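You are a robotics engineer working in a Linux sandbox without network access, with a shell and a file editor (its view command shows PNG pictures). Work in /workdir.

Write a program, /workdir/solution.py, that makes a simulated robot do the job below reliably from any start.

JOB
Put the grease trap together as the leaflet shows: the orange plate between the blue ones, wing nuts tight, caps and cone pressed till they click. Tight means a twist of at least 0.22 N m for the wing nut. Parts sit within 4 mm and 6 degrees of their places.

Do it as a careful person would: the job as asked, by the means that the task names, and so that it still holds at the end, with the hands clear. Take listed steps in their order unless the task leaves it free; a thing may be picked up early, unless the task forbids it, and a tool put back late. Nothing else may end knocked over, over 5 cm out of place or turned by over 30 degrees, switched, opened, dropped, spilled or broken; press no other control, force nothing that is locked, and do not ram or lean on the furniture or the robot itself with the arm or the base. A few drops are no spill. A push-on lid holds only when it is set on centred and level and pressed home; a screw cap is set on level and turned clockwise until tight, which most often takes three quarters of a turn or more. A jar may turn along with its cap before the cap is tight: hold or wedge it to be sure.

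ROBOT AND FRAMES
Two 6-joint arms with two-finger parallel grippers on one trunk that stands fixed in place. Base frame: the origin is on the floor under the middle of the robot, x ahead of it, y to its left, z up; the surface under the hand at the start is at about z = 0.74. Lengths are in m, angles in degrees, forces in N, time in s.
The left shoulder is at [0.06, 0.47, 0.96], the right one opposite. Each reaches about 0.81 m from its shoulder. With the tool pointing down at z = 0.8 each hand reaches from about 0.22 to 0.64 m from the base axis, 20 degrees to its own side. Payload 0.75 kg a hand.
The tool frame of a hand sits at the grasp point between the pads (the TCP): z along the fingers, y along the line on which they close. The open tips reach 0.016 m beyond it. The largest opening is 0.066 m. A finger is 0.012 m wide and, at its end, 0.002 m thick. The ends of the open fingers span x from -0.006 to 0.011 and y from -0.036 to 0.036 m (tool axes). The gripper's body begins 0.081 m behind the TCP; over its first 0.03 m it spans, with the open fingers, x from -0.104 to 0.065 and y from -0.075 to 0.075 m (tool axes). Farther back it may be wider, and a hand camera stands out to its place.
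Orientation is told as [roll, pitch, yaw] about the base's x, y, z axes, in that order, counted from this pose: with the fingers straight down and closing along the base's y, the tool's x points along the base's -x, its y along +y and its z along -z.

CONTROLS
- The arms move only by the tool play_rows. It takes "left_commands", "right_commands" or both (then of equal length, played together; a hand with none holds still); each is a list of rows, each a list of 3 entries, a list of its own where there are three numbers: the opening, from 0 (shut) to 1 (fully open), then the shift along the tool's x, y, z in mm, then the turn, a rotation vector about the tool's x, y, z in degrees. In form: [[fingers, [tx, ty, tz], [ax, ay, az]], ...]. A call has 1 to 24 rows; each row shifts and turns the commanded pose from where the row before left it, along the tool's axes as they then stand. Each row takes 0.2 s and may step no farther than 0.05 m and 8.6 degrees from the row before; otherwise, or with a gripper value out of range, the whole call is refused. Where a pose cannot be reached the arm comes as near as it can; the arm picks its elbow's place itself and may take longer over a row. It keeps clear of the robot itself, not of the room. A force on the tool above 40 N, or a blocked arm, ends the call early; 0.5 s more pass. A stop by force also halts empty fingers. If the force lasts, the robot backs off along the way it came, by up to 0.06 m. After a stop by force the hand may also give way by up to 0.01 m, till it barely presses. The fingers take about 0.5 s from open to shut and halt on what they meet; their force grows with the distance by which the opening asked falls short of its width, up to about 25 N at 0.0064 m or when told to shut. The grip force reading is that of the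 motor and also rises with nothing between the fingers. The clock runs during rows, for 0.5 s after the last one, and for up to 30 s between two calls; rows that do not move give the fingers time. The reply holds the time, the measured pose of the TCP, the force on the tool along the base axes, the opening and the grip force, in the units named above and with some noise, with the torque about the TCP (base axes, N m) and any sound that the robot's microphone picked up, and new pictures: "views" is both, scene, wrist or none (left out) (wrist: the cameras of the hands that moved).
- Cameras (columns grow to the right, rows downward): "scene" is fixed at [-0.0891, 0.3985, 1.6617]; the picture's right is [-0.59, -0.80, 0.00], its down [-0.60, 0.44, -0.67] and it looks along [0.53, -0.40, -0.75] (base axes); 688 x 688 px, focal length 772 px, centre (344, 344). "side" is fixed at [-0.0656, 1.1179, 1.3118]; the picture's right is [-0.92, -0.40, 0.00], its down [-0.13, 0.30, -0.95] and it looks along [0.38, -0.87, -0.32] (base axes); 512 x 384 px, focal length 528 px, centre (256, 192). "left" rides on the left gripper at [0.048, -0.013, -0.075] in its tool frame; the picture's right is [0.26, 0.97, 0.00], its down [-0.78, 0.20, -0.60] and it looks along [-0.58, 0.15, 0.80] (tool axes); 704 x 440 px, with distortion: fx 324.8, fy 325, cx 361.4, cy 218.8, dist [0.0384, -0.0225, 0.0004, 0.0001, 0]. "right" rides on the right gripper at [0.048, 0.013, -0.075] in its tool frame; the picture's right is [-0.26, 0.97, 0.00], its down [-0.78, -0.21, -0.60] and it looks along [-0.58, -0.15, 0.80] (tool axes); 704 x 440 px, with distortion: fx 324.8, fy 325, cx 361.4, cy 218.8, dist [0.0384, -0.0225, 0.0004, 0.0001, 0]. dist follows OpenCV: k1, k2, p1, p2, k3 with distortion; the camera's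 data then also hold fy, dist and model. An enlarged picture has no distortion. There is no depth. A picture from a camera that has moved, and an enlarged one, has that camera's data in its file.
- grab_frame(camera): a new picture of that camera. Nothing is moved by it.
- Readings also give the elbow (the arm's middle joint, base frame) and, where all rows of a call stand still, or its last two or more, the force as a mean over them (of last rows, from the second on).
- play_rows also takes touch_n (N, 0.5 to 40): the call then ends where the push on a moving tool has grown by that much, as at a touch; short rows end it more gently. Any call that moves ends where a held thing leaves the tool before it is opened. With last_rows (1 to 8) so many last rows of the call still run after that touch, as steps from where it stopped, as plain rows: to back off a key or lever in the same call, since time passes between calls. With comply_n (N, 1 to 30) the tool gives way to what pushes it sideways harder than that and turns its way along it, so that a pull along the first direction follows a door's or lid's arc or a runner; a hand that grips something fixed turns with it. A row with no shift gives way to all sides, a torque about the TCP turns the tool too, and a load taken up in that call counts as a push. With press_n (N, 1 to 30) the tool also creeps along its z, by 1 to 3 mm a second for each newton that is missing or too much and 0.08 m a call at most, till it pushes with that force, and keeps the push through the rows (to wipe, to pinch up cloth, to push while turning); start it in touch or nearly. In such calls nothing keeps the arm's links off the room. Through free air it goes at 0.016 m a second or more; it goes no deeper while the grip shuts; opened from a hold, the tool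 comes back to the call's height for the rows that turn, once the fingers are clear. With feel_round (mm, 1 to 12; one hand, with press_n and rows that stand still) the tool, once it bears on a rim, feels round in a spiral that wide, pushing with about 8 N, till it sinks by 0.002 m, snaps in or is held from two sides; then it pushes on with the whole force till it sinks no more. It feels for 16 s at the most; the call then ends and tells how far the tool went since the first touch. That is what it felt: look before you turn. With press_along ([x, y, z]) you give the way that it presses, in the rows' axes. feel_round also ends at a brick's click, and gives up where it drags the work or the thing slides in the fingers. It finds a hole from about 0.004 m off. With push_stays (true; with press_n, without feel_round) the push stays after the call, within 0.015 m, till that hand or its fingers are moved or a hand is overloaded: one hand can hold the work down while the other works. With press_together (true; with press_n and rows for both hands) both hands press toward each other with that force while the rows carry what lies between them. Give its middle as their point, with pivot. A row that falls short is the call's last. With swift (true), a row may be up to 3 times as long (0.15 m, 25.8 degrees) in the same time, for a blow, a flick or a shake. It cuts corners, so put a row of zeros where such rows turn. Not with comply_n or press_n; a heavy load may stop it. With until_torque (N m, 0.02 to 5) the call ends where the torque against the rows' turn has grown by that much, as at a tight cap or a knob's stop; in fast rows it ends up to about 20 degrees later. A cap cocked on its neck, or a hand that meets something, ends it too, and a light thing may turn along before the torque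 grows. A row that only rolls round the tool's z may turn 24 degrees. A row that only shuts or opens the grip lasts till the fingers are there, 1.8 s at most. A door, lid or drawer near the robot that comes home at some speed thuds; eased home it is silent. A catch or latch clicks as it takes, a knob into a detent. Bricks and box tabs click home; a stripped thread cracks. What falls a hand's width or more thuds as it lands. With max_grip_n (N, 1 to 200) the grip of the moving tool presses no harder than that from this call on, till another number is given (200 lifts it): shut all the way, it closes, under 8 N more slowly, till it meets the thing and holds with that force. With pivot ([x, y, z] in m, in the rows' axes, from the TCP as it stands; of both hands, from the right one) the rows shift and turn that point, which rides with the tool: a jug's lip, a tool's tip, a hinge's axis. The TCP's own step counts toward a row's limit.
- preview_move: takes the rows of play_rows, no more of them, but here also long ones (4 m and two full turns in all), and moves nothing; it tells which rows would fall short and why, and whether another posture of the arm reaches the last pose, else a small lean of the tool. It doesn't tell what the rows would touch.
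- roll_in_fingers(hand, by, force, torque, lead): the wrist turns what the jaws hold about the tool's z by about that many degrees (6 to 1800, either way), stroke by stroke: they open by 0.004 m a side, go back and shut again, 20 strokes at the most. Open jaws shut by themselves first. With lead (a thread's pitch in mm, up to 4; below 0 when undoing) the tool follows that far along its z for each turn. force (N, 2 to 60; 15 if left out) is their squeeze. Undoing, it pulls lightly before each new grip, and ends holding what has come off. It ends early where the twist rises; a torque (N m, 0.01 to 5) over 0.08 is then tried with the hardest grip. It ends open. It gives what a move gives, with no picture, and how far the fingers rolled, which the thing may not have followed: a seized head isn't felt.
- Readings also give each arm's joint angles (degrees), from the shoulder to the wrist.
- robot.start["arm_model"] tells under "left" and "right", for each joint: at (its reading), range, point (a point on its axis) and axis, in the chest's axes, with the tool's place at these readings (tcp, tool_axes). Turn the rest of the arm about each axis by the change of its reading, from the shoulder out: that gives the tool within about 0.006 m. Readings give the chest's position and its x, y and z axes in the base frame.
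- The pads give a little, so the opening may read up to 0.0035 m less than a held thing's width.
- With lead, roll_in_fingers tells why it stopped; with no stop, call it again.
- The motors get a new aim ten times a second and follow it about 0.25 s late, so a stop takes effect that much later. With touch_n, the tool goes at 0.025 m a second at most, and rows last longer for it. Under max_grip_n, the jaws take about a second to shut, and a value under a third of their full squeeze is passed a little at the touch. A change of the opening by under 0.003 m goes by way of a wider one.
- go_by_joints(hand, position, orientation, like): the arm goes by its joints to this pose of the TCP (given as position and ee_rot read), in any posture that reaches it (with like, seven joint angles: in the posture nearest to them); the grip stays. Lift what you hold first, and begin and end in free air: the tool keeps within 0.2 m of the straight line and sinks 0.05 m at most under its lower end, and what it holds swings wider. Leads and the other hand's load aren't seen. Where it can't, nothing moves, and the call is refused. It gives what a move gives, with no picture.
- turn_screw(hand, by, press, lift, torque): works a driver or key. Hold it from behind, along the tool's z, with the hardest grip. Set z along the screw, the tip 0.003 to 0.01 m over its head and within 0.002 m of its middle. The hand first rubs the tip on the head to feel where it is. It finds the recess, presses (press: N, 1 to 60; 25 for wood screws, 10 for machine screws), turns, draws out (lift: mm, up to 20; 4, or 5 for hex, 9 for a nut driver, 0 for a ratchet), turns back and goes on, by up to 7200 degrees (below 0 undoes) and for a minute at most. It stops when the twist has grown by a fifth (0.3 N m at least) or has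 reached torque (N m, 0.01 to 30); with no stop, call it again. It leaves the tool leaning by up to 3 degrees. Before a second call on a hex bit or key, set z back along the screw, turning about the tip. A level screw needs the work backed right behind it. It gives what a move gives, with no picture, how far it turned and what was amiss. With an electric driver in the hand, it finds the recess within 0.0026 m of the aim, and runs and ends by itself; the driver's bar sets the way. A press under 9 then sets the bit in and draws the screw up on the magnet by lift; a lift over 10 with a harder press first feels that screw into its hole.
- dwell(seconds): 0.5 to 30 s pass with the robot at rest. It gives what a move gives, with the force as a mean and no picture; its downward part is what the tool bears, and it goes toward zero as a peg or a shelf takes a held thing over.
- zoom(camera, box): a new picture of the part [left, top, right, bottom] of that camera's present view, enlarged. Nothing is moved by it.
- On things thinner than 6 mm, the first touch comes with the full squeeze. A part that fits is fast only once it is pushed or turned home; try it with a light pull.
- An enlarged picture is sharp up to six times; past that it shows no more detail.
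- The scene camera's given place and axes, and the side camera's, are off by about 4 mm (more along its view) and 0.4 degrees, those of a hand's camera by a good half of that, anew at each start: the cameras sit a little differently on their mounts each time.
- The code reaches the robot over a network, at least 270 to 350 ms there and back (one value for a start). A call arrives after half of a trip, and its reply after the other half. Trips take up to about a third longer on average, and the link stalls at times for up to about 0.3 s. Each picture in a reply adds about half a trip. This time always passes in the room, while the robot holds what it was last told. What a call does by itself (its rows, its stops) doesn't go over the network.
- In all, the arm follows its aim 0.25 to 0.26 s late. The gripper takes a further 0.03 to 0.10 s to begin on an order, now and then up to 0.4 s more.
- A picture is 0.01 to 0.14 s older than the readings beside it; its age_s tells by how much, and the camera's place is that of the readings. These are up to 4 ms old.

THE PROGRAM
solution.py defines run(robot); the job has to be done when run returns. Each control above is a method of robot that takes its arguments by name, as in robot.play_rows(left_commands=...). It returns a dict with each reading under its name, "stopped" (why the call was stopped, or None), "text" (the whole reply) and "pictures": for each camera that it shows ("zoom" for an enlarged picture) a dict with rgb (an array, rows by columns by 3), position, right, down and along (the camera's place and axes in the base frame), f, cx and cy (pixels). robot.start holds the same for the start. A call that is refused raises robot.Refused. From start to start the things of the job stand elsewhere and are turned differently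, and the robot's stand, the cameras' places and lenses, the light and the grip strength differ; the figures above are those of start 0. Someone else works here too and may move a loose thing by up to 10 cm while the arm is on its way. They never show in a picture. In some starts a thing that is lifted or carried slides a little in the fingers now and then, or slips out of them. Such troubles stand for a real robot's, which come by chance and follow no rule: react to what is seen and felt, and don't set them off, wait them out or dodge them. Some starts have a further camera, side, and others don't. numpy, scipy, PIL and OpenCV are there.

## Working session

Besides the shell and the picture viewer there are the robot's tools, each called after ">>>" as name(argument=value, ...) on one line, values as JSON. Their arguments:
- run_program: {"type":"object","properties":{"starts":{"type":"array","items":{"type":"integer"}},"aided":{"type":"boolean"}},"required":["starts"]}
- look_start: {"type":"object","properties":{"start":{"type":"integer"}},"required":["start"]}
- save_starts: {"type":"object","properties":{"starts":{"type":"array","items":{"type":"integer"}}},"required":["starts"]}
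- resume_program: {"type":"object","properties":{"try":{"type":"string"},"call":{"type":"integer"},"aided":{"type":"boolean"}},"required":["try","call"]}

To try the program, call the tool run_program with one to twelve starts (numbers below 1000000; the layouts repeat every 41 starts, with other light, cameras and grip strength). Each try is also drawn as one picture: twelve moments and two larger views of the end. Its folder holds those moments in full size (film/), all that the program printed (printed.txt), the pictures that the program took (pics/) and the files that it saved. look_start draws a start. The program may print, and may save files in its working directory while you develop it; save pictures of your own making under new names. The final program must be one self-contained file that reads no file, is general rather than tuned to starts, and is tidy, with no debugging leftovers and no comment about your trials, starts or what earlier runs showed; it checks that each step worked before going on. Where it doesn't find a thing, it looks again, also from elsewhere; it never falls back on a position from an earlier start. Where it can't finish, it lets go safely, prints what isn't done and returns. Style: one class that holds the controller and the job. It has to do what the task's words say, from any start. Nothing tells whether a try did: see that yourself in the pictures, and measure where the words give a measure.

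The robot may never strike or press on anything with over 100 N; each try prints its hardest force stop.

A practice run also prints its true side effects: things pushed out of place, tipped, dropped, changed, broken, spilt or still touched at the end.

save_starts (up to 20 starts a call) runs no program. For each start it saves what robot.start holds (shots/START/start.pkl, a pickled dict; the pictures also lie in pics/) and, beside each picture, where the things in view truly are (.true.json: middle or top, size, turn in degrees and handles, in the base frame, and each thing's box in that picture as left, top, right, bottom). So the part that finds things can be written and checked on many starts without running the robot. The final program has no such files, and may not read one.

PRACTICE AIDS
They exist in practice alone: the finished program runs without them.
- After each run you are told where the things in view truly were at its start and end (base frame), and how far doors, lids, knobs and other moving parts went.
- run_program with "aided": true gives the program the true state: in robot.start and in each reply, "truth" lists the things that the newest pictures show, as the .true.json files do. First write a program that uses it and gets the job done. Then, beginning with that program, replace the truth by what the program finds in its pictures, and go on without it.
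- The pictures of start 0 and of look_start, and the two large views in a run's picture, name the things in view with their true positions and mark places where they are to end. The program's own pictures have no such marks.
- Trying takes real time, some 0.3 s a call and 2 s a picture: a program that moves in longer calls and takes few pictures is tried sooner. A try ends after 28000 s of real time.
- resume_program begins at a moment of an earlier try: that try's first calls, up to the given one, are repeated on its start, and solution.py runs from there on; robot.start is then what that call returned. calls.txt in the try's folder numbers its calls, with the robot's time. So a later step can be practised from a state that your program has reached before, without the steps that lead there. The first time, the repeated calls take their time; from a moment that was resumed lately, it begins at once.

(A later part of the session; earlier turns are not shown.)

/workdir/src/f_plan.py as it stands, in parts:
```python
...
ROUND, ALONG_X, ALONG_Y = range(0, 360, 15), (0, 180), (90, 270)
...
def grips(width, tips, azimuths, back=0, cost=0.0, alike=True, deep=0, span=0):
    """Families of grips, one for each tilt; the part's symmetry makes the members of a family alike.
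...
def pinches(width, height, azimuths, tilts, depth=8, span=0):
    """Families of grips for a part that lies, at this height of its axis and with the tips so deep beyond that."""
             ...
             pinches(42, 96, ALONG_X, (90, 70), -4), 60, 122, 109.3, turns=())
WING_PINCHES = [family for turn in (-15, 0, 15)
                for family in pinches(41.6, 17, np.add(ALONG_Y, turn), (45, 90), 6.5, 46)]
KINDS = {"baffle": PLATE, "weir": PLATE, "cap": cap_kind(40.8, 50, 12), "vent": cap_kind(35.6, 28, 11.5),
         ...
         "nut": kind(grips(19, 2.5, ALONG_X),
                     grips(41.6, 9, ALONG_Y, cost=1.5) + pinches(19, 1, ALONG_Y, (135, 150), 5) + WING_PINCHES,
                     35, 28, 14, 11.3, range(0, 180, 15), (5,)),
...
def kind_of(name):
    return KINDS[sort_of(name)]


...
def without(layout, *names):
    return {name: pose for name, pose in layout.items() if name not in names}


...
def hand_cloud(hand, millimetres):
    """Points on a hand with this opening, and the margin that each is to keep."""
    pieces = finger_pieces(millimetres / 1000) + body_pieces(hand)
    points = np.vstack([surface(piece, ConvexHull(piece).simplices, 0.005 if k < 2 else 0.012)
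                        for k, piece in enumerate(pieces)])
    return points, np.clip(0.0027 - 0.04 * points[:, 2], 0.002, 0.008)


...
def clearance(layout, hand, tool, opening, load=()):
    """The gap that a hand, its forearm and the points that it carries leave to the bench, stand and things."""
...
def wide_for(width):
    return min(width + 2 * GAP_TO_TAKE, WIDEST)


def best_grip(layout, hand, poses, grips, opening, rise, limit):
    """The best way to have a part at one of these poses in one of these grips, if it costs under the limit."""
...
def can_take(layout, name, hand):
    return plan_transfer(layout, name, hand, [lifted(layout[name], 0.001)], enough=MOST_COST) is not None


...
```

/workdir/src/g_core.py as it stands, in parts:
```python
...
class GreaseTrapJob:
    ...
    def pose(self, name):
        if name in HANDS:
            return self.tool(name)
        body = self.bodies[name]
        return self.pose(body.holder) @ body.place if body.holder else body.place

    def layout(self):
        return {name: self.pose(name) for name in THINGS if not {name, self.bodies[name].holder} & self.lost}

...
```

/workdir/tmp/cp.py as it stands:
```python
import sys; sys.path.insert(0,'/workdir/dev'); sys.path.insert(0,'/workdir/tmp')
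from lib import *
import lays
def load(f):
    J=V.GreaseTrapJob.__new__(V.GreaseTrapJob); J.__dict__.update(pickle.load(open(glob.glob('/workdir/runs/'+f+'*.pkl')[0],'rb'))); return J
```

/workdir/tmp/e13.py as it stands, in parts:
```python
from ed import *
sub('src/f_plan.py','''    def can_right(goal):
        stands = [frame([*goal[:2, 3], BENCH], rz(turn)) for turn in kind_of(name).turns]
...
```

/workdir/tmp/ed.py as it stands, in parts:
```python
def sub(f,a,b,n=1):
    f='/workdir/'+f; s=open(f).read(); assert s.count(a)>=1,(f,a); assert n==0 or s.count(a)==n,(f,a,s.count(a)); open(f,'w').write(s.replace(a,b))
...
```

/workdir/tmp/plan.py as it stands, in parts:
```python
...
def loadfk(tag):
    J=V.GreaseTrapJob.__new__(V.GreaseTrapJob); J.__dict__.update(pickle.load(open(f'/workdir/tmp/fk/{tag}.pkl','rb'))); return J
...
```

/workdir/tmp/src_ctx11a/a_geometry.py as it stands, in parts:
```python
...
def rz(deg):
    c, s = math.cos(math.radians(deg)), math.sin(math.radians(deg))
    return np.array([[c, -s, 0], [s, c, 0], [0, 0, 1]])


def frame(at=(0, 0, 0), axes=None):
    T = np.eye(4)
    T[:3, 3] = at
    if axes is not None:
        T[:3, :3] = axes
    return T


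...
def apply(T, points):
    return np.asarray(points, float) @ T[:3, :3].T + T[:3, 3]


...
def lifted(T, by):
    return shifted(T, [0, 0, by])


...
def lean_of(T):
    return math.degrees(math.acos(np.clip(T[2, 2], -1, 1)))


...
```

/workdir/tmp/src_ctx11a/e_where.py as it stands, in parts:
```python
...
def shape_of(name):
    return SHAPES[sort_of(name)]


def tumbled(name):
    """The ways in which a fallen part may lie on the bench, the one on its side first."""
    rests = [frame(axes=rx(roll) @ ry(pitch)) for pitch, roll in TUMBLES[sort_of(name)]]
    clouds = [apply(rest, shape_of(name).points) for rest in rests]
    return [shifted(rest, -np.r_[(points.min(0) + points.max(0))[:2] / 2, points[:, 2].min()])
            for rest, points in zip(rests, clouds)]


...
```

View /workdir/tmp/m.png

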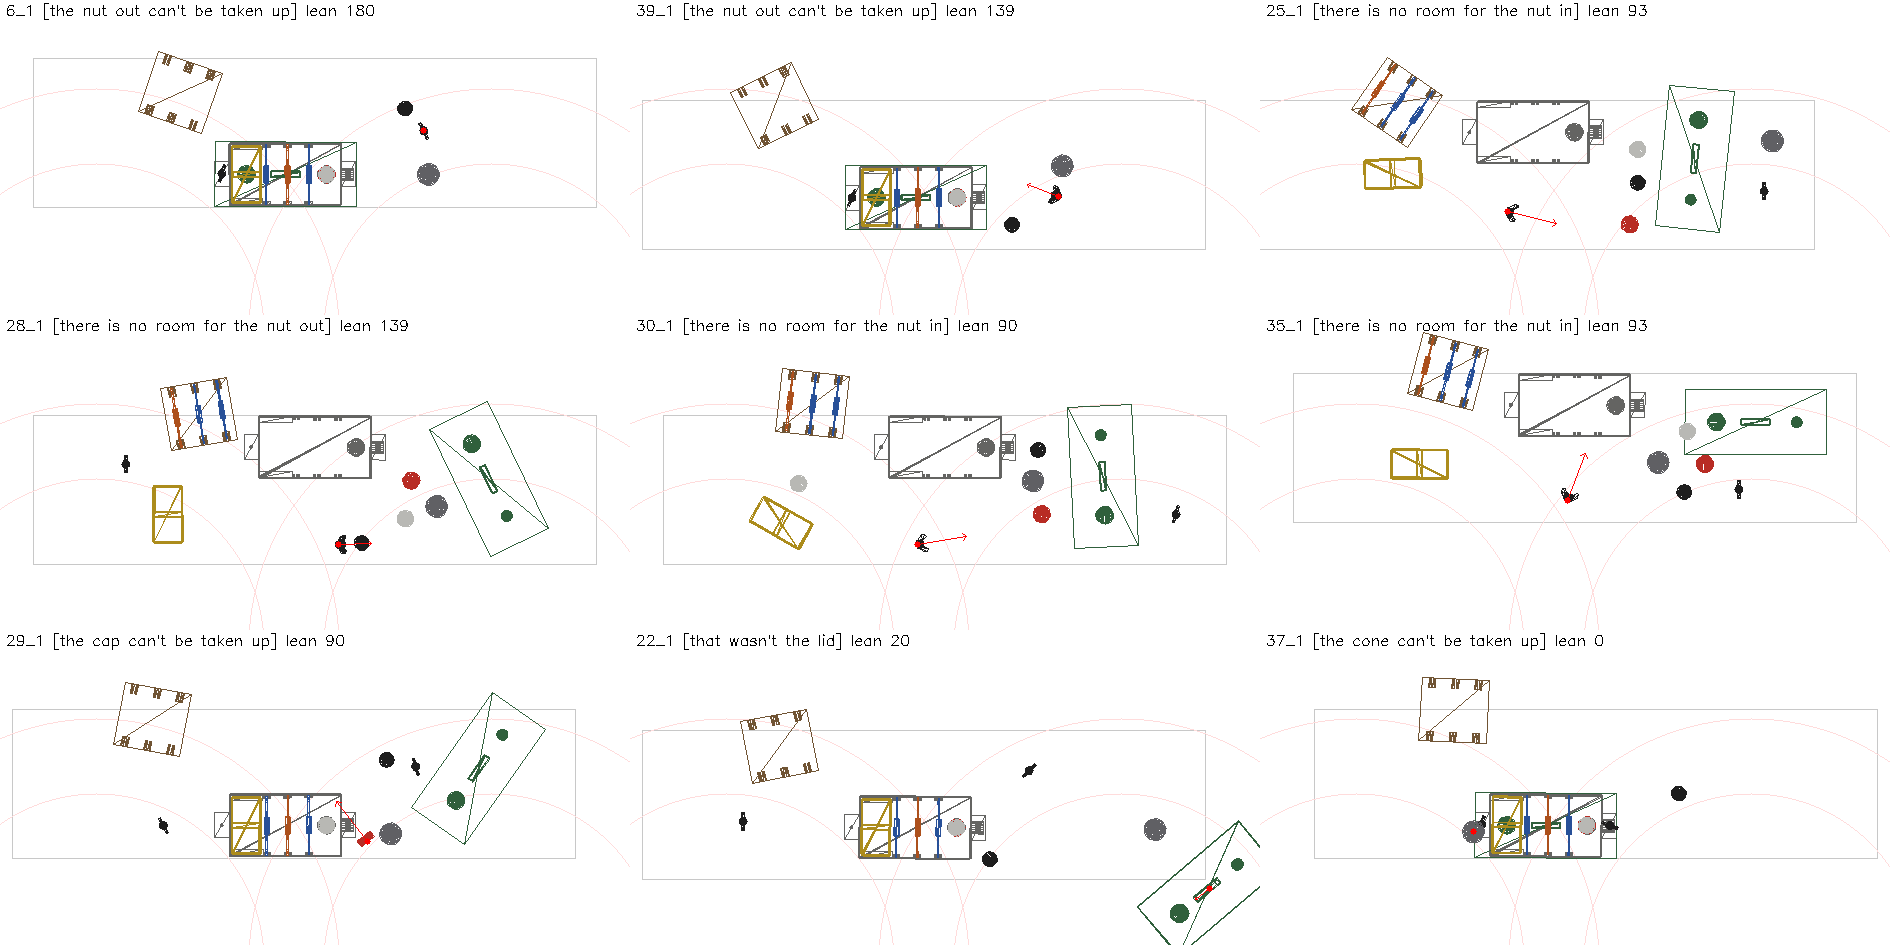

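```bash
cd /workdir/tmp; cat > t40.py <<'E'
from plan import *
import time
for tag,name in (('25_1','nut in'),('30_1','nut in'),('35_1','nut in'),('28_1','nut out'),('39_1','nut out'),('6_1','nut out')):
    J=loadfk(tag); L=J.layout()|{name:J.pose(name)}
    print(tag,'z',L[name][2,3].round(4),'lean',V.lean_of(L[name]).round(), 'low',V.apply(L[name],V.shape_of(name).points)[:,2].min().round(4))
    part=V.kind_of(name); rest=V.without(L,name)
    for hand in V.HANDS:
        out=[]
        for i,f in enumerate(part.families+part.spare):
            wide=V.wide_for(f.span)
            t=V.best_grip(rest,hand,[L[name]],f.grips,wide,part.rise,11-f.cost)
            if t: out.append((i,round(180-V.lean_of(t.grip)),round(180-V.lean_of(t.tool)),round(t.cost,1),round(V.clearance({name:L[name]},hand,t.tool,wide)*1000,1), round(V.clearance({},hand,t.tool,wide)*1000,1)))
        print('  ',hand,V.can_take(L,name,hand),out)
E
OMP_NUM_THREADS=1 python t40.py
```

```text
Traceback (most recent call last):
  File "/workdir/tmp/t40.py", line 5, in <module>
    print(tag,'z',L[name][2,3].round(4),'lean',V.lean_of(L[name]).round(), 'low',V.apply(L[name],V.shape_of(name).points)[:,2].min().round(4))
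                                               ^^^^^^^^^^^^^^^^^^^^^^^^
AttributeError: 'float' object has no attribute 'round'
```

```bash
cd /workdir/tmp; sed -i 's/V.lean_of(L\[name\]).round()/round(V.lean_of(L[name]))/' t40.py; OMP_NUM_THREADS=1 python t40.py
```

```text
25_1 z 0.7493 lean 93 low 0.7391
   left True [(22, 135, 42, np.float64(2.4), np.float64(-1.2), np.float64(10.3)), (23, 135, 42, np.float64(2.0), np.float64(-1.5), np.float64(10.0)), (32, 90, 3, np.float64(0.1), np.float64(7.4), np.float64(7.6)), (33, 90, 3, np.float64(0.5), np.float64(7.6), np.float64(7.6))]
   right False [(31, 45, 48, np.float64(5.3), np.float64(7.6), np.float64(8.1))]
30_1 z 0.7489 lean 90 low 0.7394
   left True [(22, 135, 45, np.float64(5.1), np.float64(-1.2), np.float64(10.1)), (32, 90, 0, np.float64(0.0), np.float64(7.4), np.float64(8.4)), (33, 90, 0, np.float64(0.9), np.float64(7.6), np.float64(8.4))]
   right True [(31, 45, 45, np.float64(2.8), np.float64(7.6), np.float64(8.6)), (32, 90, 0, np.float64(0.6), np.float64(7.4), np.float64(8.4)), (33, 90, 0, np.float64(0.0), np.float64(7.6), np.float64(8.4))]
35_1 z 0.7492 lean 93 low 0.7391
   left False [(22, 135, 42, np.float64(1.8), np.float64(-1.2), np.float64(10.3)), (23, 135, 42, np.float64(1.9), np.float64(-1.5), np.float64(9.5))]
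   right True [(22, 135, 42, np.float64(1.7), np.float64(-1.2), np.float64(10.3)), (23, 135, 42, np.float64(1.5), np.float64(-1.5), np.float64(9.5)), (32, 90, 3, np.float64(0.6), np.float64(7.4), np.float64(7.7)), (33, 90, 3, np.float64(0.7), np.float64(7.6), np.float64(7.7))]
28_1 z 0.7597 lean 139 low 0.74
   left False [(24, 150, 11, np.float64(2.1), np.float64(-0.6), np.float64(19.4)), (25, 150, 11, np.float64(2.2), np.float64(-0.4), np.float64(19.5))]
   right False [(22, 135, 4, np.float64(0.6), np.float64(-1.2), np.float64(20.3)), (23, 135, 4, np.float64(0.1), np.float64(-1.5), np.float64(20.2)), (24, 150, 11, np.float64(0.7), np.float64(-0.6), np.float64(19.4)), (25, 150, 11, np.float64(0.1), np.float64(-0.4), np.float64(19.5))]
39_1 z 0.7594 lean 139 low 0.7398
   left False []
   right False [(22, 135, 4, np.float64(0.2), np.float64(-1.2), np.float64(20.0)), (23, 135, 4, np.float64(0.7), np.float64(-1.5), np.float64(20.0)), (24, 150, 11, np.float64(0.4), np.float64(-0.6), np.float64(19.2)), (25, 150, 11, np.float64(0.7), np.float64(-0.4), np.float64(19.2))]
6_1 z 0.7637 lean 180 low 0.7401
   left False []
   right False [(22, 135, 45, np.float64(1.5), np.float64(-1.2), np.float64(12.7)), (23, 135, 45, np.float64(1.8), np.float64(-1.5), np.float64(20.4)), (24, 150, 30, np.float64(0.7), np.float64(-0.6), np.float64(20.6)), (25, 150, 30, np.float64(1.0), np.float64(-0.4), np.float64(20.4))]
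```

```bash
cd /workdir/tmp; cat > t41.py <<'E'
from plan import *
import time
from itertools import islice
for tag,name in (('30_1','nut in'),('25_1','nut in')):
    J=loadfk(tag); L=J.layout()|{name:J.pose(name)}
    part=V.kind_of(name); rest=V.without(L,name)
    for hand in V.HANDS:
        sh=V.SHOULDER[hand]
        for r in (.3,.4,.5):
            at=[r,sh[1]*.6,V.BENCH]
            stands=[V.frame(at,V.rz(t)) for t in part.turns]
            out=[]
            for i in (26,27,30,31,34,35):
                f=(part.families+part.spare)[i]
                t=V.best_grip({},hand,stands,f.grips,f.span+.008,part.rise,11)
                out.append((i,t and round(t.cost,1), round(V.clearance({},hand,stands[0]@f.grips[0],f.span+.008)*1000,1)))
            print(tag,hand,r,out)
    for i in (26,27,30,31,34,35):
        f=(part.families+part.spare)[i]
        print(i,[ (round(180-V.lean_of(L[name]@g)),round(180-V.lean_of(g))) for g in f.grips], [np.round(g[:3,2],2) for g in f.grips])
    break
E
OMP_NUM_THREADS=1 python t41.py; sed -n 1,107p ../src/a_geometry.py | grep -n "def attitude" -A6
```

```text
30_1 left 0.3 [(26, np.float64(1.8), np.float64(14.7)), (27, None, -30.0), (30, np.float64(1.8), np.float64(14.7)), (31, None, -30.0), (34, np.float64(1.8), np.float64(14.7)), (35, None, -30.0)]
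30_1 left 0.4 [(26, np.float64(1.7), np.float64(14.7)), (27, None, -30.0), (30, np.float64(1.7), np.float64(14.7)), (31, None, -30.0), (34, np.float64(1.7), np.float64(14.7)), (35, None, -30.0)]
30_1 left 0.5 [(26, np.float64(1.8), np.float64(14.7)), (27, None, -30.0), (30, np.float64(1.8), np.float64(14.7)), (31, None, -30.0), (34, np.float64(1.8), np.float64(14.7)), (35, None, -30.0)]
30_1 right 0.3 [(26, np.float64(1.8), np.float64(14.7)), (27, None, -30.0), (30, np.float64(1.8), np.float64(14.7)), (31, None, -30.0), (34, np.float64(1.8), np.float64(14.7)), (35, None, -30.0)]
30_1 right 0.4 [(26, np.float64(1.7), np.float64(14.7)), (27, None, -30.0), (30, np.float64(1.7), np.float64(14.7)), (31, None, -30.0), (34, np.float64(1.7), np.float64(14.7)), (35, None, -30.0)]
30_1 right 0.5 [(26, np.float64(1.8), np.float64(14.7)), (27, None, -30.0), (30, np.float64(1.8), np.float64(14.7)), (31, None, -30.0), (34, np.float64(1.8), np.float64(14.7)), (35, None, -30.0)]
26 [(133, 45), (47, 45)] [array([ 0.18,  0.68, -0.71]), array([-0.18, -0.68, -0.71])]
27 [(47, 45), (133, 45)] [array([-0.18, -0.68, -0.71]), array([ 0.18,  0.68, -0.71])]
30 [(135, 45), (45, 45)] [array([ 0.  ,  0.71, -0.71]), array([-0.  , -0.71, -0.71])]
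31 [(45, 45), (135, 45)] [array([-0.  , -0.71, -0.71]), array([ 0.  ,  0.71, -0.71])]
34 [(133, 45), (47, 45)] [array([-0.18,  0.68, -0.71]), array([ 0.18, -0.68, -0.71])]
35 [(47, 45), (133, 45)] [array([ 0.18, -0.68, -0.71]), array([-0.18,  0.68, -0.71])]
```

```bash
cd /workdir/tmp; python - <<'E'
from ed import *
sub('f_plan.py','''WING_PINCHES = [family for turn in (-15, 0, 15)
                for family in pinches(41.6, 17, np.add(ALONG_Y, turn), (45, 90), 6.5, 46)]''','''WING_PINCHES = [family for turn in (-15, 0, 15)
                for family in pinches(41.6, 17, np.add(ALONG_Y, turn), (39, 52, 90), 6.5, 46)]''')
sub('f_plan.py','''pinches(19, 1, ALONG_Y, (135, 150), 5) + WING_PINCHES,''','''WING_PINCHES + pinches(41.6, 15, ALONG_Y, (128, 140), 4, 46),''')
E
cat ed.py; grep -n "WING_PINCHES" ../src/f_plan.py; cd ..; time (OMP_NUM_THREADS=1 P=2 python dev/fake.py 1 0 0.1 6 39 25 28 30 35 -v | cut -c1-700)
```

```text
def sub(f,a,b,n=1):
    f='/workdir/'+f; s=open(f).read(); assert s.count(a)>=1,(f,a); assert n==0 or s.count(a)==n,(f,a,s.count(a)); open(f,'w').write(s.replace(a,b))
def between(f,a,b,new):
    """replace from the start of a up to the start of b (None = end)"""
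    f='/workdir/'+f; s=open(f).read(); assert s.count(a)==1,(f,a,s.count(a)); i=s.index(a); j=len(s) if b is None else s.index(b,i+1); open(f,'w').write(s[:i]+new+s[j:])
67:WING_PINCHES = [family for turn in (-15, 0, 15)
77:                     grips(41.6, 9, ALONG_Y, cost=1.5) + pinches(19, 1, ALONG_Y, (135, 150), 5) + WING_PINCHES,
39/1 FAIL t1073 c495 p88 cpu15 >cap:r0 >nut in:l0 >nut out:r0 >cone:r0 >vent:r0 HAUL[0.38 0.02]@270 basket:l0 baffle in:l10 baffle out:l28 weir:l20 pipe:r10 cap:r0 lid:r10 nut in:l0 nut out:r0 *drop nut out 2* [the held thing left the tool] [the nut out can't be taken up] [the nut out can't be taken up] [the nut out can't be taken up]
6/1 FAIL t1150 c522 p94 cpu16 >basket:l0 >cap:r20 >nut in:l20 >cone:r0 >nut out:r10 HAUL[0.43 0.02]@267 basket:l0 *drop basket 1* [the held thing left the tool] basket:l42 baffle in:l20 baffle out:l35 weir:l28 pipe:r0 cap:r0 *drop cap 0* [the held thing left the tool] cap:r0 lid:r20 nut in:l0 nut out:r0 *drop nut out 3* [the held thing left the tool] [the nut out can't be taken up] [the nut out can't be taken up] [the nut out can't be taken up]
28/1 FAIL t344 c136 p24 cpu15 >basket:l0 >pipe:r10 *drop pipe 0* [the held thing left the tool] >cap:r20 >nut in:l28 >nut out:r0 *drop nut out 2* [the held thing left the tool] >cone:r0 [there is no room for the nut out] [there is no room for the nut out] [there is no room for the nut out]
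25/1 FAIL t530 c195 p32 cpu102 >pipe:r49 >cap:r20 *drop cap 2* [the held thing left the tool] >cap:r50 >nut in:l10 *drop nut in 1* [the held thing left the tool] >nut out:r0 >cone:r0 >vent:r0 >cap:r49 [there is no room for the nut in] [there is no room for the nut in] [there is no room for the nut in]
30/1 FAIL t340 c126 p21 cpu105 >basket:l0 >cap:r0 >nut in:l0 *drop nut in 1* [the held thing left the tool] >cone:r0 >nut out:r0 [there is no room for the nut in] [there is no room for the nut in] [there is no room for the nut in]
35/1 FAIL t289 c115 p21 cpu59 >basket:l0 >cap:r0 >nut in:l28 *drop nut in 1* [the held thing left the tool] >lid:r0 >nut out:r0 [there is no room for the nut in] [there is no room for the nut in] [there is no room for the nut in]
ok 0.0 of 6 mean time nanTraceback (most recent call last):
  File "<stdin>", line 2, in <module>
  File "/workdir/tmp/ed.py", line 2, in sub
    f='/workdir/'+f; s=open(f).read(); assert s.count(a)>=1,(f,a); assert n==0 or s.count(a)==n,(f,a,s.count(a)); open(f,'w').write(s.replace(a,b))
                       ~~~~^^^
FileNotFoundError: [Errno 2] No such file or directory: '/workdir/f_plan.py'
/workdir/dev/fake.py:126: RuntimeWarning: Mean of empty slice.
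  r=np.array(Pool(int(os.environ.get("P",2))).map(one,[(st,seed,nudge,slip) for st in sts],1)); print('ok',r[:,0].sum(),'of',len(r),'mean time',r[r[:,0]>0,1].mean())
numpy/_core/_methods.py:144: RuntimeWarning: invalid value encountered in scalar divide
  ret = ret.dtype.type(ret / rcount)

real	2m56.154s
user	5m9.487s
sys	0m0.131s
```

```bash
cd /workdir/tmp; python - <<'E' && cd .. && time (OMP_NUM_THREADS=1 P=2 python dev/fake.py 1 0 0.1 6 39 25 28 30 35 -v | cut -c1-700)
from ed import *
sub('src/f_plan.py','''WING_PINCHES = [family for turn in (-15, 0, 15)
                for family in pinches(41.6, 17, np.add(ALONG_Y, turn), (45, 90), 6.5, 46)]''','''WING_PINCHES = [family for turn in (-15, 0, 15)
                for family in pinches(41.6, 17, np.add(ALONG_Y, turn), (39, 52, 90), 6.5, 46)]''')
sub('src/f_plan.py','''pinches(19, 1, ALONG_Y, (135, 150), 5) + WING_PINCHES,''','''WING_PINCHES + pinches(41.6, 15, ALONG_Y, (128, 140), 4, 46),''')
E
```

```text
39/1 FAIL t1073 c495 p88 cpu13 >cap:r0 >nut in:l0 >nut out:r0 >cone:r0 >vent:r0 HAUL[0.38 0.02]@270 basket:l0 baffle in:l10 baffle out:l28 weir:l20 pipe:r10 cap:r0 lid:r10 nut in:l0 nut out:r0 *drop nut out 2* [the held thing left the tool] [the nut out can't be taken up] [the nut out can't be taken up] [the nut out can't be taken up]
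6/1 FAIL t1150 c522 p94 cpu15 >basket:l0 >cap:r20 >nut in:l20 >cone:r0 >nut out:r10 HAUL[0.43 0.02]@267 basket:l0 *drop basket 1* [the held thing left the tool] basket:l42 baffle in:l20 baffle out:l35 weir:l28 pipe:r0 cap:r0 *drop cap 0* [the held thing left the tool] cap:r0 lid:r20 nut in:l0 nut out:r0 *drop nut out 3* [the held thing left the tool] [the nut out can't be taken up] [the nut out can't be taken up] [the nut out can't be taken up]
25/1 ok t1691 c727 p126 cpu27 >pipe:r49 >cap:r20 *drop cap 2* [the held thing left the tool] >cap:r50 >nut in:l10 *drop nut in 1* [the held thing left the tool] >nut in:l0 >nut out:r0 >cone:r0 >vent:r0 >cap:r49 >nut in:l52 HAUL[0.38 0.02]@628 basket:l0 baffle in:l10 baffle out:l28 weir:l20 pipe:r10 cap:r20 lid:r10 nut in:l0 nut out:r0 cone:r35 vent:r20
28/1 ok t1483 c674 p122 cpu28 >basket:l0 >pipe:r10 *drop pipe 0* [the held thing left the tool] >cap:r20 >nut in:l28 >nut out:r0 *drop nut out 2* [the held thing left the tool] >nut out:r38 >cone:r10 >nut out:r52 HAUL[0.38 0.02]@431 basket:l0 baffle in:l28 baffle out:l28 weir:l20 pipe:r10 *drop pipe 0* [the held thing left the tool] pipe:r10 cap:r0 lid:r10 nut in:l0 nut out:r0 cone:r35 vent:r35
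35/1 FAIL t628 c254 p44 cpu13 >basket:l0 >cap:r0 >nut in:l28 *drop nut in 1* [the held thing left the tool] >nut in:l38 >lid:r0 >nut in:l52 >nut out:r0 HAUL[0.43 0.02]@402 basket:l0 baffle in:l35 *drop baffle in 1* [the held thing left the tool] [the baffle in can't be taken up] [the baffle in can't be taken up] [the baffle in can't be taken up]
30/1 FAIL t804 c293 p45 cpu25 >basket:l0 >cap:r0 >nut in:l0 *drop nut in 1* [the held thing left the tool] >nut in:l0 >cone:r0 >nut in:l52 *drop nut in 3* [the held thing left the tool] >nut out:r0 HAUL[0.38 0.02]@486 basket:l0 baffle in:l20 *drop baffle in 1* [the held thing left the tool] baffle in:r42 *drop baffle in 1* [the held thing left the tool] [the baffle in can't be taken up] [the baffle in can't be taken up] [the baffle in can't be taken up]
ok 2.0 of 6 mean time 1586.9000000000003
real	1m5.523s
user	2m0.741s
sys	0m0.144s
```

```bash
cd /workdir/tmp; sed -i "s/for tag,name in (.*/for tag,name in (('39_1','nut out'),('6_1','nut out')):/" t40.py; OMP_NUM_THREADS=1 python t40.py | sed 's/np.float64//g'; cat ../src/g_core.py | sed -n 100,291p
```

```text
39_1 z 0.7594 lean 139 low 0.7398
   left False []
   right False []
6_1 z 0.7637 lean 180 low 0.7401
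   left False []
   right False []
            J = jacobian(joints)
            gain[:, arm.rows] = np.c_[J, (J * weight_torques(joints))[:, 1:5], np.eye(6, 3)]
            gain[:, arm.local] = np.eye(6)
            return carried(frame(joints.tool[:3, 3]), pivot) @ gain
        if name is None:
            return gain
        gain[:, self.bodies[name].rows] = carried(self.pose(name), pivot)
        return gain + self.gain(self.bodies[name].holder, pivot)

    def learn(self, gain, prior, found):
        """The Kalman update for a fit of gain @ unknowns that began with this prior."""
        shared = self.cov @ gain.T
        self.state += shared @ np.linalg.solve(prior, found.step)
        self.cov -= shared @ np.linalg.solve(np.eye(6) + found.information @ prior, found.information) @ shared.T
        self.cov = (self.cov + self.cov.T) / 2
        for body in self.bodies.values():
            body.place = body.place @ twist(self.state[body.rows], np.zeros(3))
            self.state[body.rows] = 0

    def hand_over(self, name, holder):
        """Lets a body ride on another holder from now on, or on none."""
        body, pose = self.bodies[name], self.pose(name)
        gain = self.gain(body.holder, pose[:3, 3]) - self.gain(holder, pose[:3, 3])
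        change = np.eye(len(self.state))
        change[body.rows] += carried(pose, pose[:3, 3]).T @ gain
        self.cov = change @ self.cov @ change.T
        body.holder, body.place = holder, inv(self.pose(holder)) @ pose if holder else pose

    # ------------------------------------------------------------ talking to the robot

    @staticmethod
    def read_pose(reply, hand):
        return frame(reply[hand + "_position"],
                     Rotation.from_euler("xyz", reply[hand + "_ee_rot"], degrees=True).as_matrix() @ DOWN)

    def note_pose(self, hand, read):
        """Takes in a hand's new reading; what was learnt about its local error fades as it moves."""
        arm = self.arms[hand]
        step = difference(read, arm.read)
        keep = math.exp(-max(np.linalg.norm(step[:3]) / 0.15 + np.linalg.norm(step[3:]) / 1.2 - 0.005, 0))
        self.state[arm.local] *= keep
        self.cov[arm.local] *= keep
        self.cov[:, arm.local] *= keep
        self.cov[np.ix_(arm.local, arm.local)] += (1 - keep ** 2) * LOCAL_ERROR ** 2
        arm.read, arm.q = read, joints_for(hand, read)

    def take_readings(self, reply):
        for hand, arm in self.arms.items():
            self.note_pose(hand, self.read_pose(reply, hand))
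            arm.opening = reply[hand + "_opening"]
            arm.load = np.r_[reply[hand + "_wrist_force"], reply[hand + "_torque"]]

    def call(self, control, **arguments):
        try:
            reply = getattr(self.robot, control)(**arguments)
        except self.robot.Refused as refusal:
            raise Setback(f"{control} was refused: {refusal}") from None
        if "left_position" in reply:
            self.take_readings(reply)
        for sound in re.findall("snap|click|pop", str(reply.get("heard"))):
            self.note_sound(sound)
        return reply

    def note_sound(self, sound):
        """A click is the held part going home; a pop is the one nearest to a hand coming loose again."""
        if sound == "pop" and self.clicked:
            name = min(self.clicked, key=lambda n: min(distance(self.pose(n), self.tool(hand)) for hand in HANDS))
            self.clicked.remove(name)
            self.seated.discard(name)
        elif sound != "pop" and self.plan and kind_of(self.plan.name).clicks:
            self.clicked.add(self.plan.name)

    def anchor(self, hand):
        """Ties the command, which a stop leaves unknown, to a known pose again."""
        arm = self.arms[hand]
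        if arm.adrift:
            aim = drawn_in(hand, chain(hand, arm.q + arm.bias).tool)
            angles = Rotation.from_matrix(aim[:3, :3] @ DOWN).as_euler("xyz", degrees=True)
            self.call("go_by_joints", hand=hand, position=aim[:3, 3].tolist(), orientation=angles.tolist())
            arm.aim, arm.adrift = aim, False

    def rows_through(self, hand, aims):
        """Rows that take the command through these aims, each a pose or an opening."""
        arm, rows = self.arms[hand], []
        for aim in aims:
            if np.isscalar(aim):
                arm.grip = min(aim / WIDEST, 1.0)
                rows.append([arm.grip, [0, 0, 0], [0, 0, 0]])
                continue
            start, gap = arm.aim, difference(aim, arm.aim)
            rolls = np.allclose(aim[:3, 2:], start[:3, 2:], atol=1e-9)
            count = int(max(np.linalg.norm(gap[:3]) / 0.048, np.linalg.norm(gap[3:]) / (0.41 if rolls else 0.145))) + 1
            for k in range(1, count + 1):
                pose = aim if k == count else blend(start, aim, k / count)
                step, arm.aim = inv(arm.aim) @ pose, pose
                rows.append([arm.grip, *np.round([step[:3, 3] * 1000, np.degrees(turn_of(step[:3, :3]))], 5).tolist()])
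        return rows

    def play(self, aims, rest=0, **options):
        """Takes each hand's command through its list of aims; returns why that was cut short, or None."""
        rows = {hand: self.rows_through(hand, path) for hand, path in aims.items()}
        count = max(max(map(len, rows.values())) + rest, 1)
        for hand, own in rows.items():
            own += [[self.arms[hand].grip, [0, 0, 0], [0, 0, 0]]] * (count - len(own))
        for first in range(0, count, 24):
            reply = self.call("play_rows", **{hand + "_commands": own[first:first + 24] for hand, own in rows.items()},
                              **options)
            if reply["stopped"]:
                for hand in aims:
                    self.arms[hand].aim, self.arms[hand].adrift = self.arms[hand].read, True
                return reply["stopped"]
        return None

    def set_opening(self, opening, *hands):
        if self.play({hand: [opening] for hand in hands}):
            for hand in hands:
                self.anchor(hand)

    # ------------------------------------------------------------ moving soft joints

    def friction(self, hand, q):
        """How far (degrees) each joint trails its command as it creeps."""
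        weight = np.abs(weight_torques(chain(hand, q)))
        return np.array([0.1, 0.09 * weight[1] + 0.05, 0.06 * weight[2] + 0.12, 0.1, 0.12, 0.1])

    def aim_for(self, hand, pose):
        """The command under which a hand comes to rest at about this true pose."""
        return drawn_in(hand, chain(hand, self.readings_for(hand, pose) + self.arms[hand].bias).tool)

    def drive(self, paths, rest=1, free=True, push=None):
        """Runs hands through lists of true poses, a row for each, leading the joints by their lag.

        In free air it learns that lag anew. `push` is a force (N) for the hands to exert on the way.
        """
        aims, first, sense = {}, {}, {}
        for hand, poses in paths.items():
            arm = self.arms[hand]
            qs = np.array([arm.q] + [self.readings_for(hand, pose) for pose in poses])
            speeds = np.r_[qs[2:] - qs[:-2], np.zeros((1, 6))] / 2
            aims[hand], first[hand], sense[hand] = [], arm.q, np.zeros(6)
            for before, q, speed in zip(qs, qs[1:], speeds):
                sense[hand] = np.clip(sense[hand] + (q - before) / 0.1, -1, 1)
                lead = arm.bias + sense[hand] * self.friction(hand, q) + speed * SLUGGISH
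                if push is not None:
                    lead = lead + np.degrees(jacobian(chain(hand, q))[:3].T @ push / STIFFNESS)
                aims[hand].append(drawn_in(hand, chain(hand, q + lead).tool))
        stopped = self.play(aims, rest)
        if stopped and "left the tool" in stopped:
            raise Setback("the part has slipped out of the fingers")
        if stopped:
            for hand in paths:
                self.arms[hand].calibrated = False
            raise Bump(f"the move was {stopped}")
        for hand in paths if free else ():
            arm = self.arms[hand]
            friction, lag = self.friction(hand, arm.q), wrap(joints_for(hand, arm.aim) - arm.q)
            moving = (np.abs(sense[hand]) > 0.99) & (np.abs(arm.q - first[hand]) > 0.12)
            bias = np.where(moving, lag - sense[hand] * friction, np.clip(arm.bias, lag - friction, lag + friction))
            arm.bias = np.clip(arm.bias + 0.8 * (bias - arm.bias), -MOST_BIAS, MOST_BIAS)

    def glide(self, hand, goal, step=0.015, **options):
        """Moves a hand along a straight line, easing in and out."""
        start = self.tool(hand)
        gap = difference(goal, start)
        count = int(max(np.linalg.norm(gap[:3]), np.linalg.norm(gap[3:]) * 0.2) * 1.5 / step) + 1
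        self.drive({hand: [blend(start, goal, share) for share in eased(count)]}, **options)

    def settle(self, hand, goal, tolerance=0.0008, point=PAD):
        """Brings a hand to a pose, and corrects it till a point that rides on it is within the tolerance."""
        for _ in range(5):
            miss = apply(goal, point) - apply(self.tool(hand), point)
            if np.linalg.norm(miss * [1, 1, 0.5]) < tolerance:
                break
            self.glide(hand, goal)

    def travel(self, hand, goal):
        """Takes a hand and its load to a pose by a way that is clear, and high up while something is lost."""
        arm, held = self.arms[hand], self.held_by(hand)
        self.anchor(hand)
        load = [apply(self.bodies[held].place, shape_of(held).cloud)] if held else []
        legs = plan_route(without(self.layout(), held), hand, self.tool(hand), goal,
                          max(arm.opening, arm.grip * WIDEST), load, OVER_ALL if self.lost else BENCH, self.bench)
        if legs is None:
            raise Setback(f"there is no clear way for the {hand} hand")
        poses = []
        for leg in legs:
            marks = eased(int(0.8 * len(leg)) + 1) * (len(leg) - 1.001)
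            poses += [blend(leg[int(mark)], leg[int(mark) + 1], mark % 1) for mark in marks]
        arm.parked = False
        self.drive({hand: poses or [goal]}, rest=2)
        if held:
            self.doubt(held, self.slack_of(held) / 12)
```

```bash
cd /workdir/tmp; cat > t42.py <<'E'
from plan import *
R=V.tumbled('nut'); sh=V.shape_of('nut')
for t in (128,140):
  for h in (11,13,15):
    for d in (2,4,6):
        out=[]
        for f in V.pinches(41.6,h,V.ALONG_Y,(t,),d,46):
          for g in f.grips:
            o=[]
            for r in R:
                T=V.lifted(r,V.BENCH); T[:2,3]+=[.4,-.3]; tool=T@g
                pts,m=V.hand_cloud('right',60); p=V.apply(tool,pts)
                o.append((round(180-V.lean_of(tool)),round(1000*np.min(p[:,2]-V.BENCH-m),1)))
            if o[0][0]<57: out.append(o)
        print(t,h,d,out,'pad',(V.apply(g,V.PAD)*1000).round(1))
E
OMP_NUM_THREADS=1 python t42.py | sed 's/np.float64//g'
```

```text
128 11 2 [[(38, (5.6)), (11, (6.2)), (52, (-22.9))], [(38, (5.9)), (11, (6.1)), (52, (2.5))]] pad [-0.  -6.5 11. ]
128 11 4 [[(38, (3.6)), (11, (4.9)), (52, (-22.9))], [(38, (3.9)), (11, (4.8)), (52, (2.5))]] pad [-0.  -4.5 11. ]
128 11 6 [[(38, (1.6)), (11, (3.6)), (52, (-22.9))], [(38, (1.9)), (11, (3.5)), (52, (2.5))]] pad [-0.  -2.5 11. ]
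128 13 2 [[(38, (5.6)), (11, (4.7)), (52, (-24.9))], [(38, (5.9)), (11, (4.6)), (52, (0.5))]] pad [-0.  -6.5 13. ]
128 13 4 [[(38, (3.6)), (11, (3.4)), (52, (-24.9))], [(38, (3.9)), (11, (3.3)), (52, (0.5))]] pad [-0.  -4.5 13. ]
128 13 6 [[(38, (1.6)), (11, (2.1)), (52, (-24.9))], [(38, (1.9)), (11, (2.0)), (52, (0.5))]] pad [-0.  -2.5 13. ]
128 15 2 [[(38, (5.6)), (11, (3.2)), (52, (-26.9))], [(38, (5.9)), (11, (3.1)), (52, (-1.5))]] pad [-0.  -6.5 15. ]
128 15 4 [[(38, (3.6)), (11, (1.9)), (52, (-26.9))], [(38, (3.9)), (11, (1.8)), (52, (-1.5))]] pad [-0.  -4.5 15. ]
128 15 6 [[(38, (1.6)), (11, (0.6)), (52, (-26.9))], [(38, (1.9)), (11, (0.5)), (52, (-1.5))]] pad [-0.  -2.5 15. ]
140 11 2 [[(50, (5.7)), (1, (6.8)), (40, (2.5))], [(50, (-14.6)), (1, (6.9)), (40, (2.2))]] pad [-0.  -6.4 11. ]
140 11 4 [[(50, (3.7)), (1, (5.5)), (40, (2.5))], [(50, (-16.6)), (1, (5.5)), (40, (2.2))]] pad [-0.  -4.4 11. ]
140 11 6 [[(50, (1.7)), (1, (4.2)), (40, (2.5))], [(50, (-18.6)), (1, (4.2)), (40, (2.2))]] pad [-0.  -2.4 11. ]
140 13 2 [[(50, (5.7)), (1, (5.3)), (40, (0.5))], [(50, (-14.6)), (1, (5.3)), (40, (0.2))]] pad [-0.  -6.4 13. ]
140 13 4 [[(50, (3.7)), (1, (4.0)), (40, (0.5))], [(50, (-16.6)), (1, (4.0)), (40, (0.2))]] pad [-0.  -4.4 13. ]
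140 13 6 [[(50, (1.7)), (1, (2.7)), (40, (0.5))], [(50, (-18.6)), (1, (2.7)), (40, (0.2))]] pad [-0.  -2.4 13. ]
140 15 2 [[(50, (5.7)), (1, (3.8)), (40, (-1.5))], [(50, (-14.6)), (1, (3.8)), (40, (-1.8))]] pad [-0.  -6.4 15. ]
140 15 4 [[(50, (3.7)), (1, (2.5)), (40, (-1.5))], [(50, (-16.6)), (1, (2.5)), (40, (-1.8))]] pad [-0.  -4.4 15. ]
140 15 6 [[(50, (1.7)), (1, (1.2)), (40, (-1.5))], [(50, (-18.6)), (1, (1.2)), (40, (-1.8))]] pad [-0.  -2.4 15. ]
```

```bash
cd /workdir/tmp; python - <<'E' && cd .. && time (OMP_NUM_THREADS=1 P=2 python dev/fake.py 0 0 0 > tmp/fk_nom.txt; cut -c1-200 tmp/fk_nom.txt)
from ed import *
sub('src/f_plan.py','''pinches(41.6, 15, ALONG_Y, (128, 140), 4, 46),''','''pinches(41.6, 13, ALONG_Y, (128, 140), 6, 46),''')
E
```

```text
1/0 ok t1309 c600 p108 cpu15 >basket:l0 >pipe:r10 >cap:r10 >nut in:l20 >cone:r0 HAUL[0.38 0.02]@279
0/0 ok t1330 c617 p112 cpu16 >basket:l0 >pipe:r28 >cap:r10 >nut in:l0 >nut out:r20 >cone:r0 HAUL[0.38 0.02]@319
2/0 ok t1326 c618 p112 cpu16 >basket:l10 >pipe:l49 >cap:r20 >nut in:l20 >nut out:r20 >cone:r0 HAUL[0.39 0.02]@312
3/0 ok t1296 c598 p108 cpu17 >pipe:r35 >cap:r20 >nut in:l20 >nut out:r10 >cone:r0 HAUL[0.38 0.02]@267
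4/0 ok t1405 c657 p120 cpu17 >basket:l0 >pipe:r35 >cap:r10 >nut in:l10 >nut out:r20 >cone:r0 >vent:r0 HAUL[0.38 0.02]@355 >nut in:l10
5/0 ok t1310 c615 p112 cpu15 >basket:l0 >pipe:r10 >cap:r20 >nut in:l0 >cone:r0 >nut out:r0 HAUL[0.38 0.02]@308
6/0 ok t1275 c594 p108 cpu15 >basket:l0 >cap:r20 >nut in:l20 >cone:r0 >nut out:r10 HAUL[0.43 0.02]@266
7/0 ok t1294 c599 p108 cpu15 >basket:l0 >cap:r10 >nut in:l20 >cone:r0 >nut out:r0 HAUL[0.38 0.02]@271
8/0 ok t1339 c619 p112 cpu15 >basket:l28 >pipe:r49 >cap:r28 >nut in:l39 >nut out:r10 >cone:r0 HAUL[ 0.43 -0.01]@334
9/0 ok t1281 c598 p108 cpu20 >basket:l0 >cap:r28 >nut in:l10 >nut out:r0 >cone:r0 HAUL[0.39 0.02]@278
10/0 ok t1271 c594 p108 cpu13 >cap:r20 >nut in:l0 >nut out:r39 >cone:r0 >vent:r0 HAUL[0.39 0.02]@261
11/0 ok t1276 c596 p108 cpu22 >basket:l0 >cap:r10 >nut in:l10 >cone:r10 >nut out:r0 HAUL[0.38 0.02]@281
12/0 ok t1328 c605 p108 cpu13 >basket:l0 >pipe:r0 >cap:r10 >nut in:l35 >cone:r0 HAUL[0.39 0.02]@291
13/0 ok t1246 c589 p108 cpu17 >basket:l0 >pipe:r0 >cap:r0 >nut in:r0 >nut in:l0 HAUL[0.36 0.02]@246
14/0 ok t1358 c637 p116 cpu17 >basket:l0 >pipe:r10 >cap:r28 >nut in:l28 >cone:r0 >vent:r0 >nut out:r20 HAUL[0.38 0.02]@346
15/0 ok t1294 c598 p108 cpu14 >basket:l0 >cap:r28 >nut in:l10 >nut out:r20 >cone:r0 HAUL[0.38 0.02]@290
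16/0 ok t1297 c601 p108 cpu15 >basket:l0 >pipe:r10 >cap:r10 >nut in:l39 >cone:r10 HAUL[0.39 0.02]@278
17/0 ok t1358 c625 p112 cpu17 >basket:l0 >pipe:r20 >cap:r28 >nut in:l20 >nut out:r0 >cone:r0 HAUL[0.39 0.02]@327
18/0 ok t1268 c580 p104 cpu23 >basket:l0 >cap:r28 >nut in:l20 >cone:r0 HAUL[0.38 0.02]@250
19/0 ok t1293 c612 p112 cpu17 >basket:l10 >cap:r0 >nut in:r10 >nut in:l20 >nut out:r20 >cone:r0 HAUL[0.43 0.02]@293
20/0 ok t1380 c639 p116 cpu15 >basket:l0 >pipe:r45 >cap:r20 >nut in:l10 >nut out:r39 >cone:r0 >vent:r0 HAUL[0.39 0.02]@373
21/0 ok t1258 c594 p108 cpu17 >basket:l0 >cap:r20 >nut in:l10 >nut out:r0 >cone:r0 HAUL[0.39 0.02]@260
22/0 ok t1236 c576 p104 cpu16 >cap:r10 >nut in:l0 >nut out:r0 >cone:r0 HAUL[0.38 0.02]@230
23/0 ok t1321 c613 p112 cpu16 >pipe:r35 >cap:r10 >nut in:l10 >nut out:r0 >cone:r0 >vent:r10 HAUL[0.38 0.02]@296
24/0 ok t1287 c599 p108 cpu20 >basket:l10 >pipe:l0 >cap:r10 >nut in:l39 >cone:r0 HAUL[0.39 0.02]@279
25/0 ok t1388 c628 p112 cpu17 >pipe:r49 >cap:r20 >nut in:l10 >nut out:r0 >cone:r0 >vent:r0 HAUL[0.38 0.02]@333
26/0 ok t1383 c629 p112 cpu15 >basket:l0 >pipe:r20 >cap:r10 >nut in:l39 >nut out:r10 >cone:r0 HAUL[0.39 0.01]@352
27/0 ok t1254 c595 p108 cpu16 >basket:l0 >cap:r20 >nut in:l10 >nut out:r0 >cone:r0 HAUL[0.38 0.02]@257
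28/0 ok t1299 c610 p112 cpu17 >basket:l0 >pipe:r10 >cap:r20 >nut in:l20 >nut out:r0 >cone:r0 HAUL[0.38 0.02]@297
29/0 ok t1255 c592 p108 cpu18 >basket:l0 >cap:r20 >nut in:l10 >nut out:r0 >cone:r0 HAUL[0.39 0.02]@258
30/0 ok t1304 c603 p108 cpu17 >basket:l0 >cap:r0 >nut in:l0 >cone:r0 >nut out:r0 HAUL[0.38 0.02]@289
31/0 ok t1336 c608 p108 cpu19 >basket:l0 >cap:r10 >nut in:l10 >nut out:r0 >cone:r0 HAUL[0.38 0.02]@302
32/0 ok t1302 c615 p112 cpu13 >basket:l0 >pipe:r10 >cap:r10 >nut in:l10 >nut out:r10 >cone:r0 HAUL[0.39 0.02]@301
34/0 ok t1328 c604 p108 cpu14 >basket:l0 >pipe:r10 >cap:r20 >nut in:l39 >cone:r0 HAUL[0.39 0.02]@290
33/0 ok t1315 c617 p112 cpu16 >basket:l0 >pipe:r10 >cap:r20 >nut in:l10 >nut out:r28 >cone:r0 HAUL[0.39 0.02]@306
35/0 ok t1276 c597 p108 cpu14 >basket:l0 >cap:r0 >nut in:l28 >lid:r0 >nut out:r0 HAUL[0.43 0.02]@258
36/0 ok t1275 c589 p104 cpu19 >cap:r35 >nut in:l0 >nut out:r0 >cone:r10 HAUL[0.39 0.02]@238
37/0 ok t1349 c619 p112 cpu16 >basket:l0 >pipe:r42 >cap:r20 >nut in:l20 >nut out:r20 >cone:r0 HAUL[0.39 0.02]@327
38/0 ok t1346 c620 p112 cpu15 >basket:l0 >pipe:r28 >cap:r10 >nut in:l20 >nut out:r10 >cone:r0 HAUL[0.39 0.02]@320
39/0 ok t1299 c598 p108 cpu16 >cap:r0 >nut in:l0 >nut out:r0 >cone:r0 >vent:r0 HAUL[0.38 0.02]@270
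40/0 ok t1241 c590 p108 cpu17 >cap:r20 >nut in:l0 >nut out:r0 >cone:r0 >vent:r0 HAUL[0.39 0.02]@250
ok 41.0 of 41 mean time 1307.0121951219514
real	5m40.661s
user	11m8.491s
sys	0m0.214s
```

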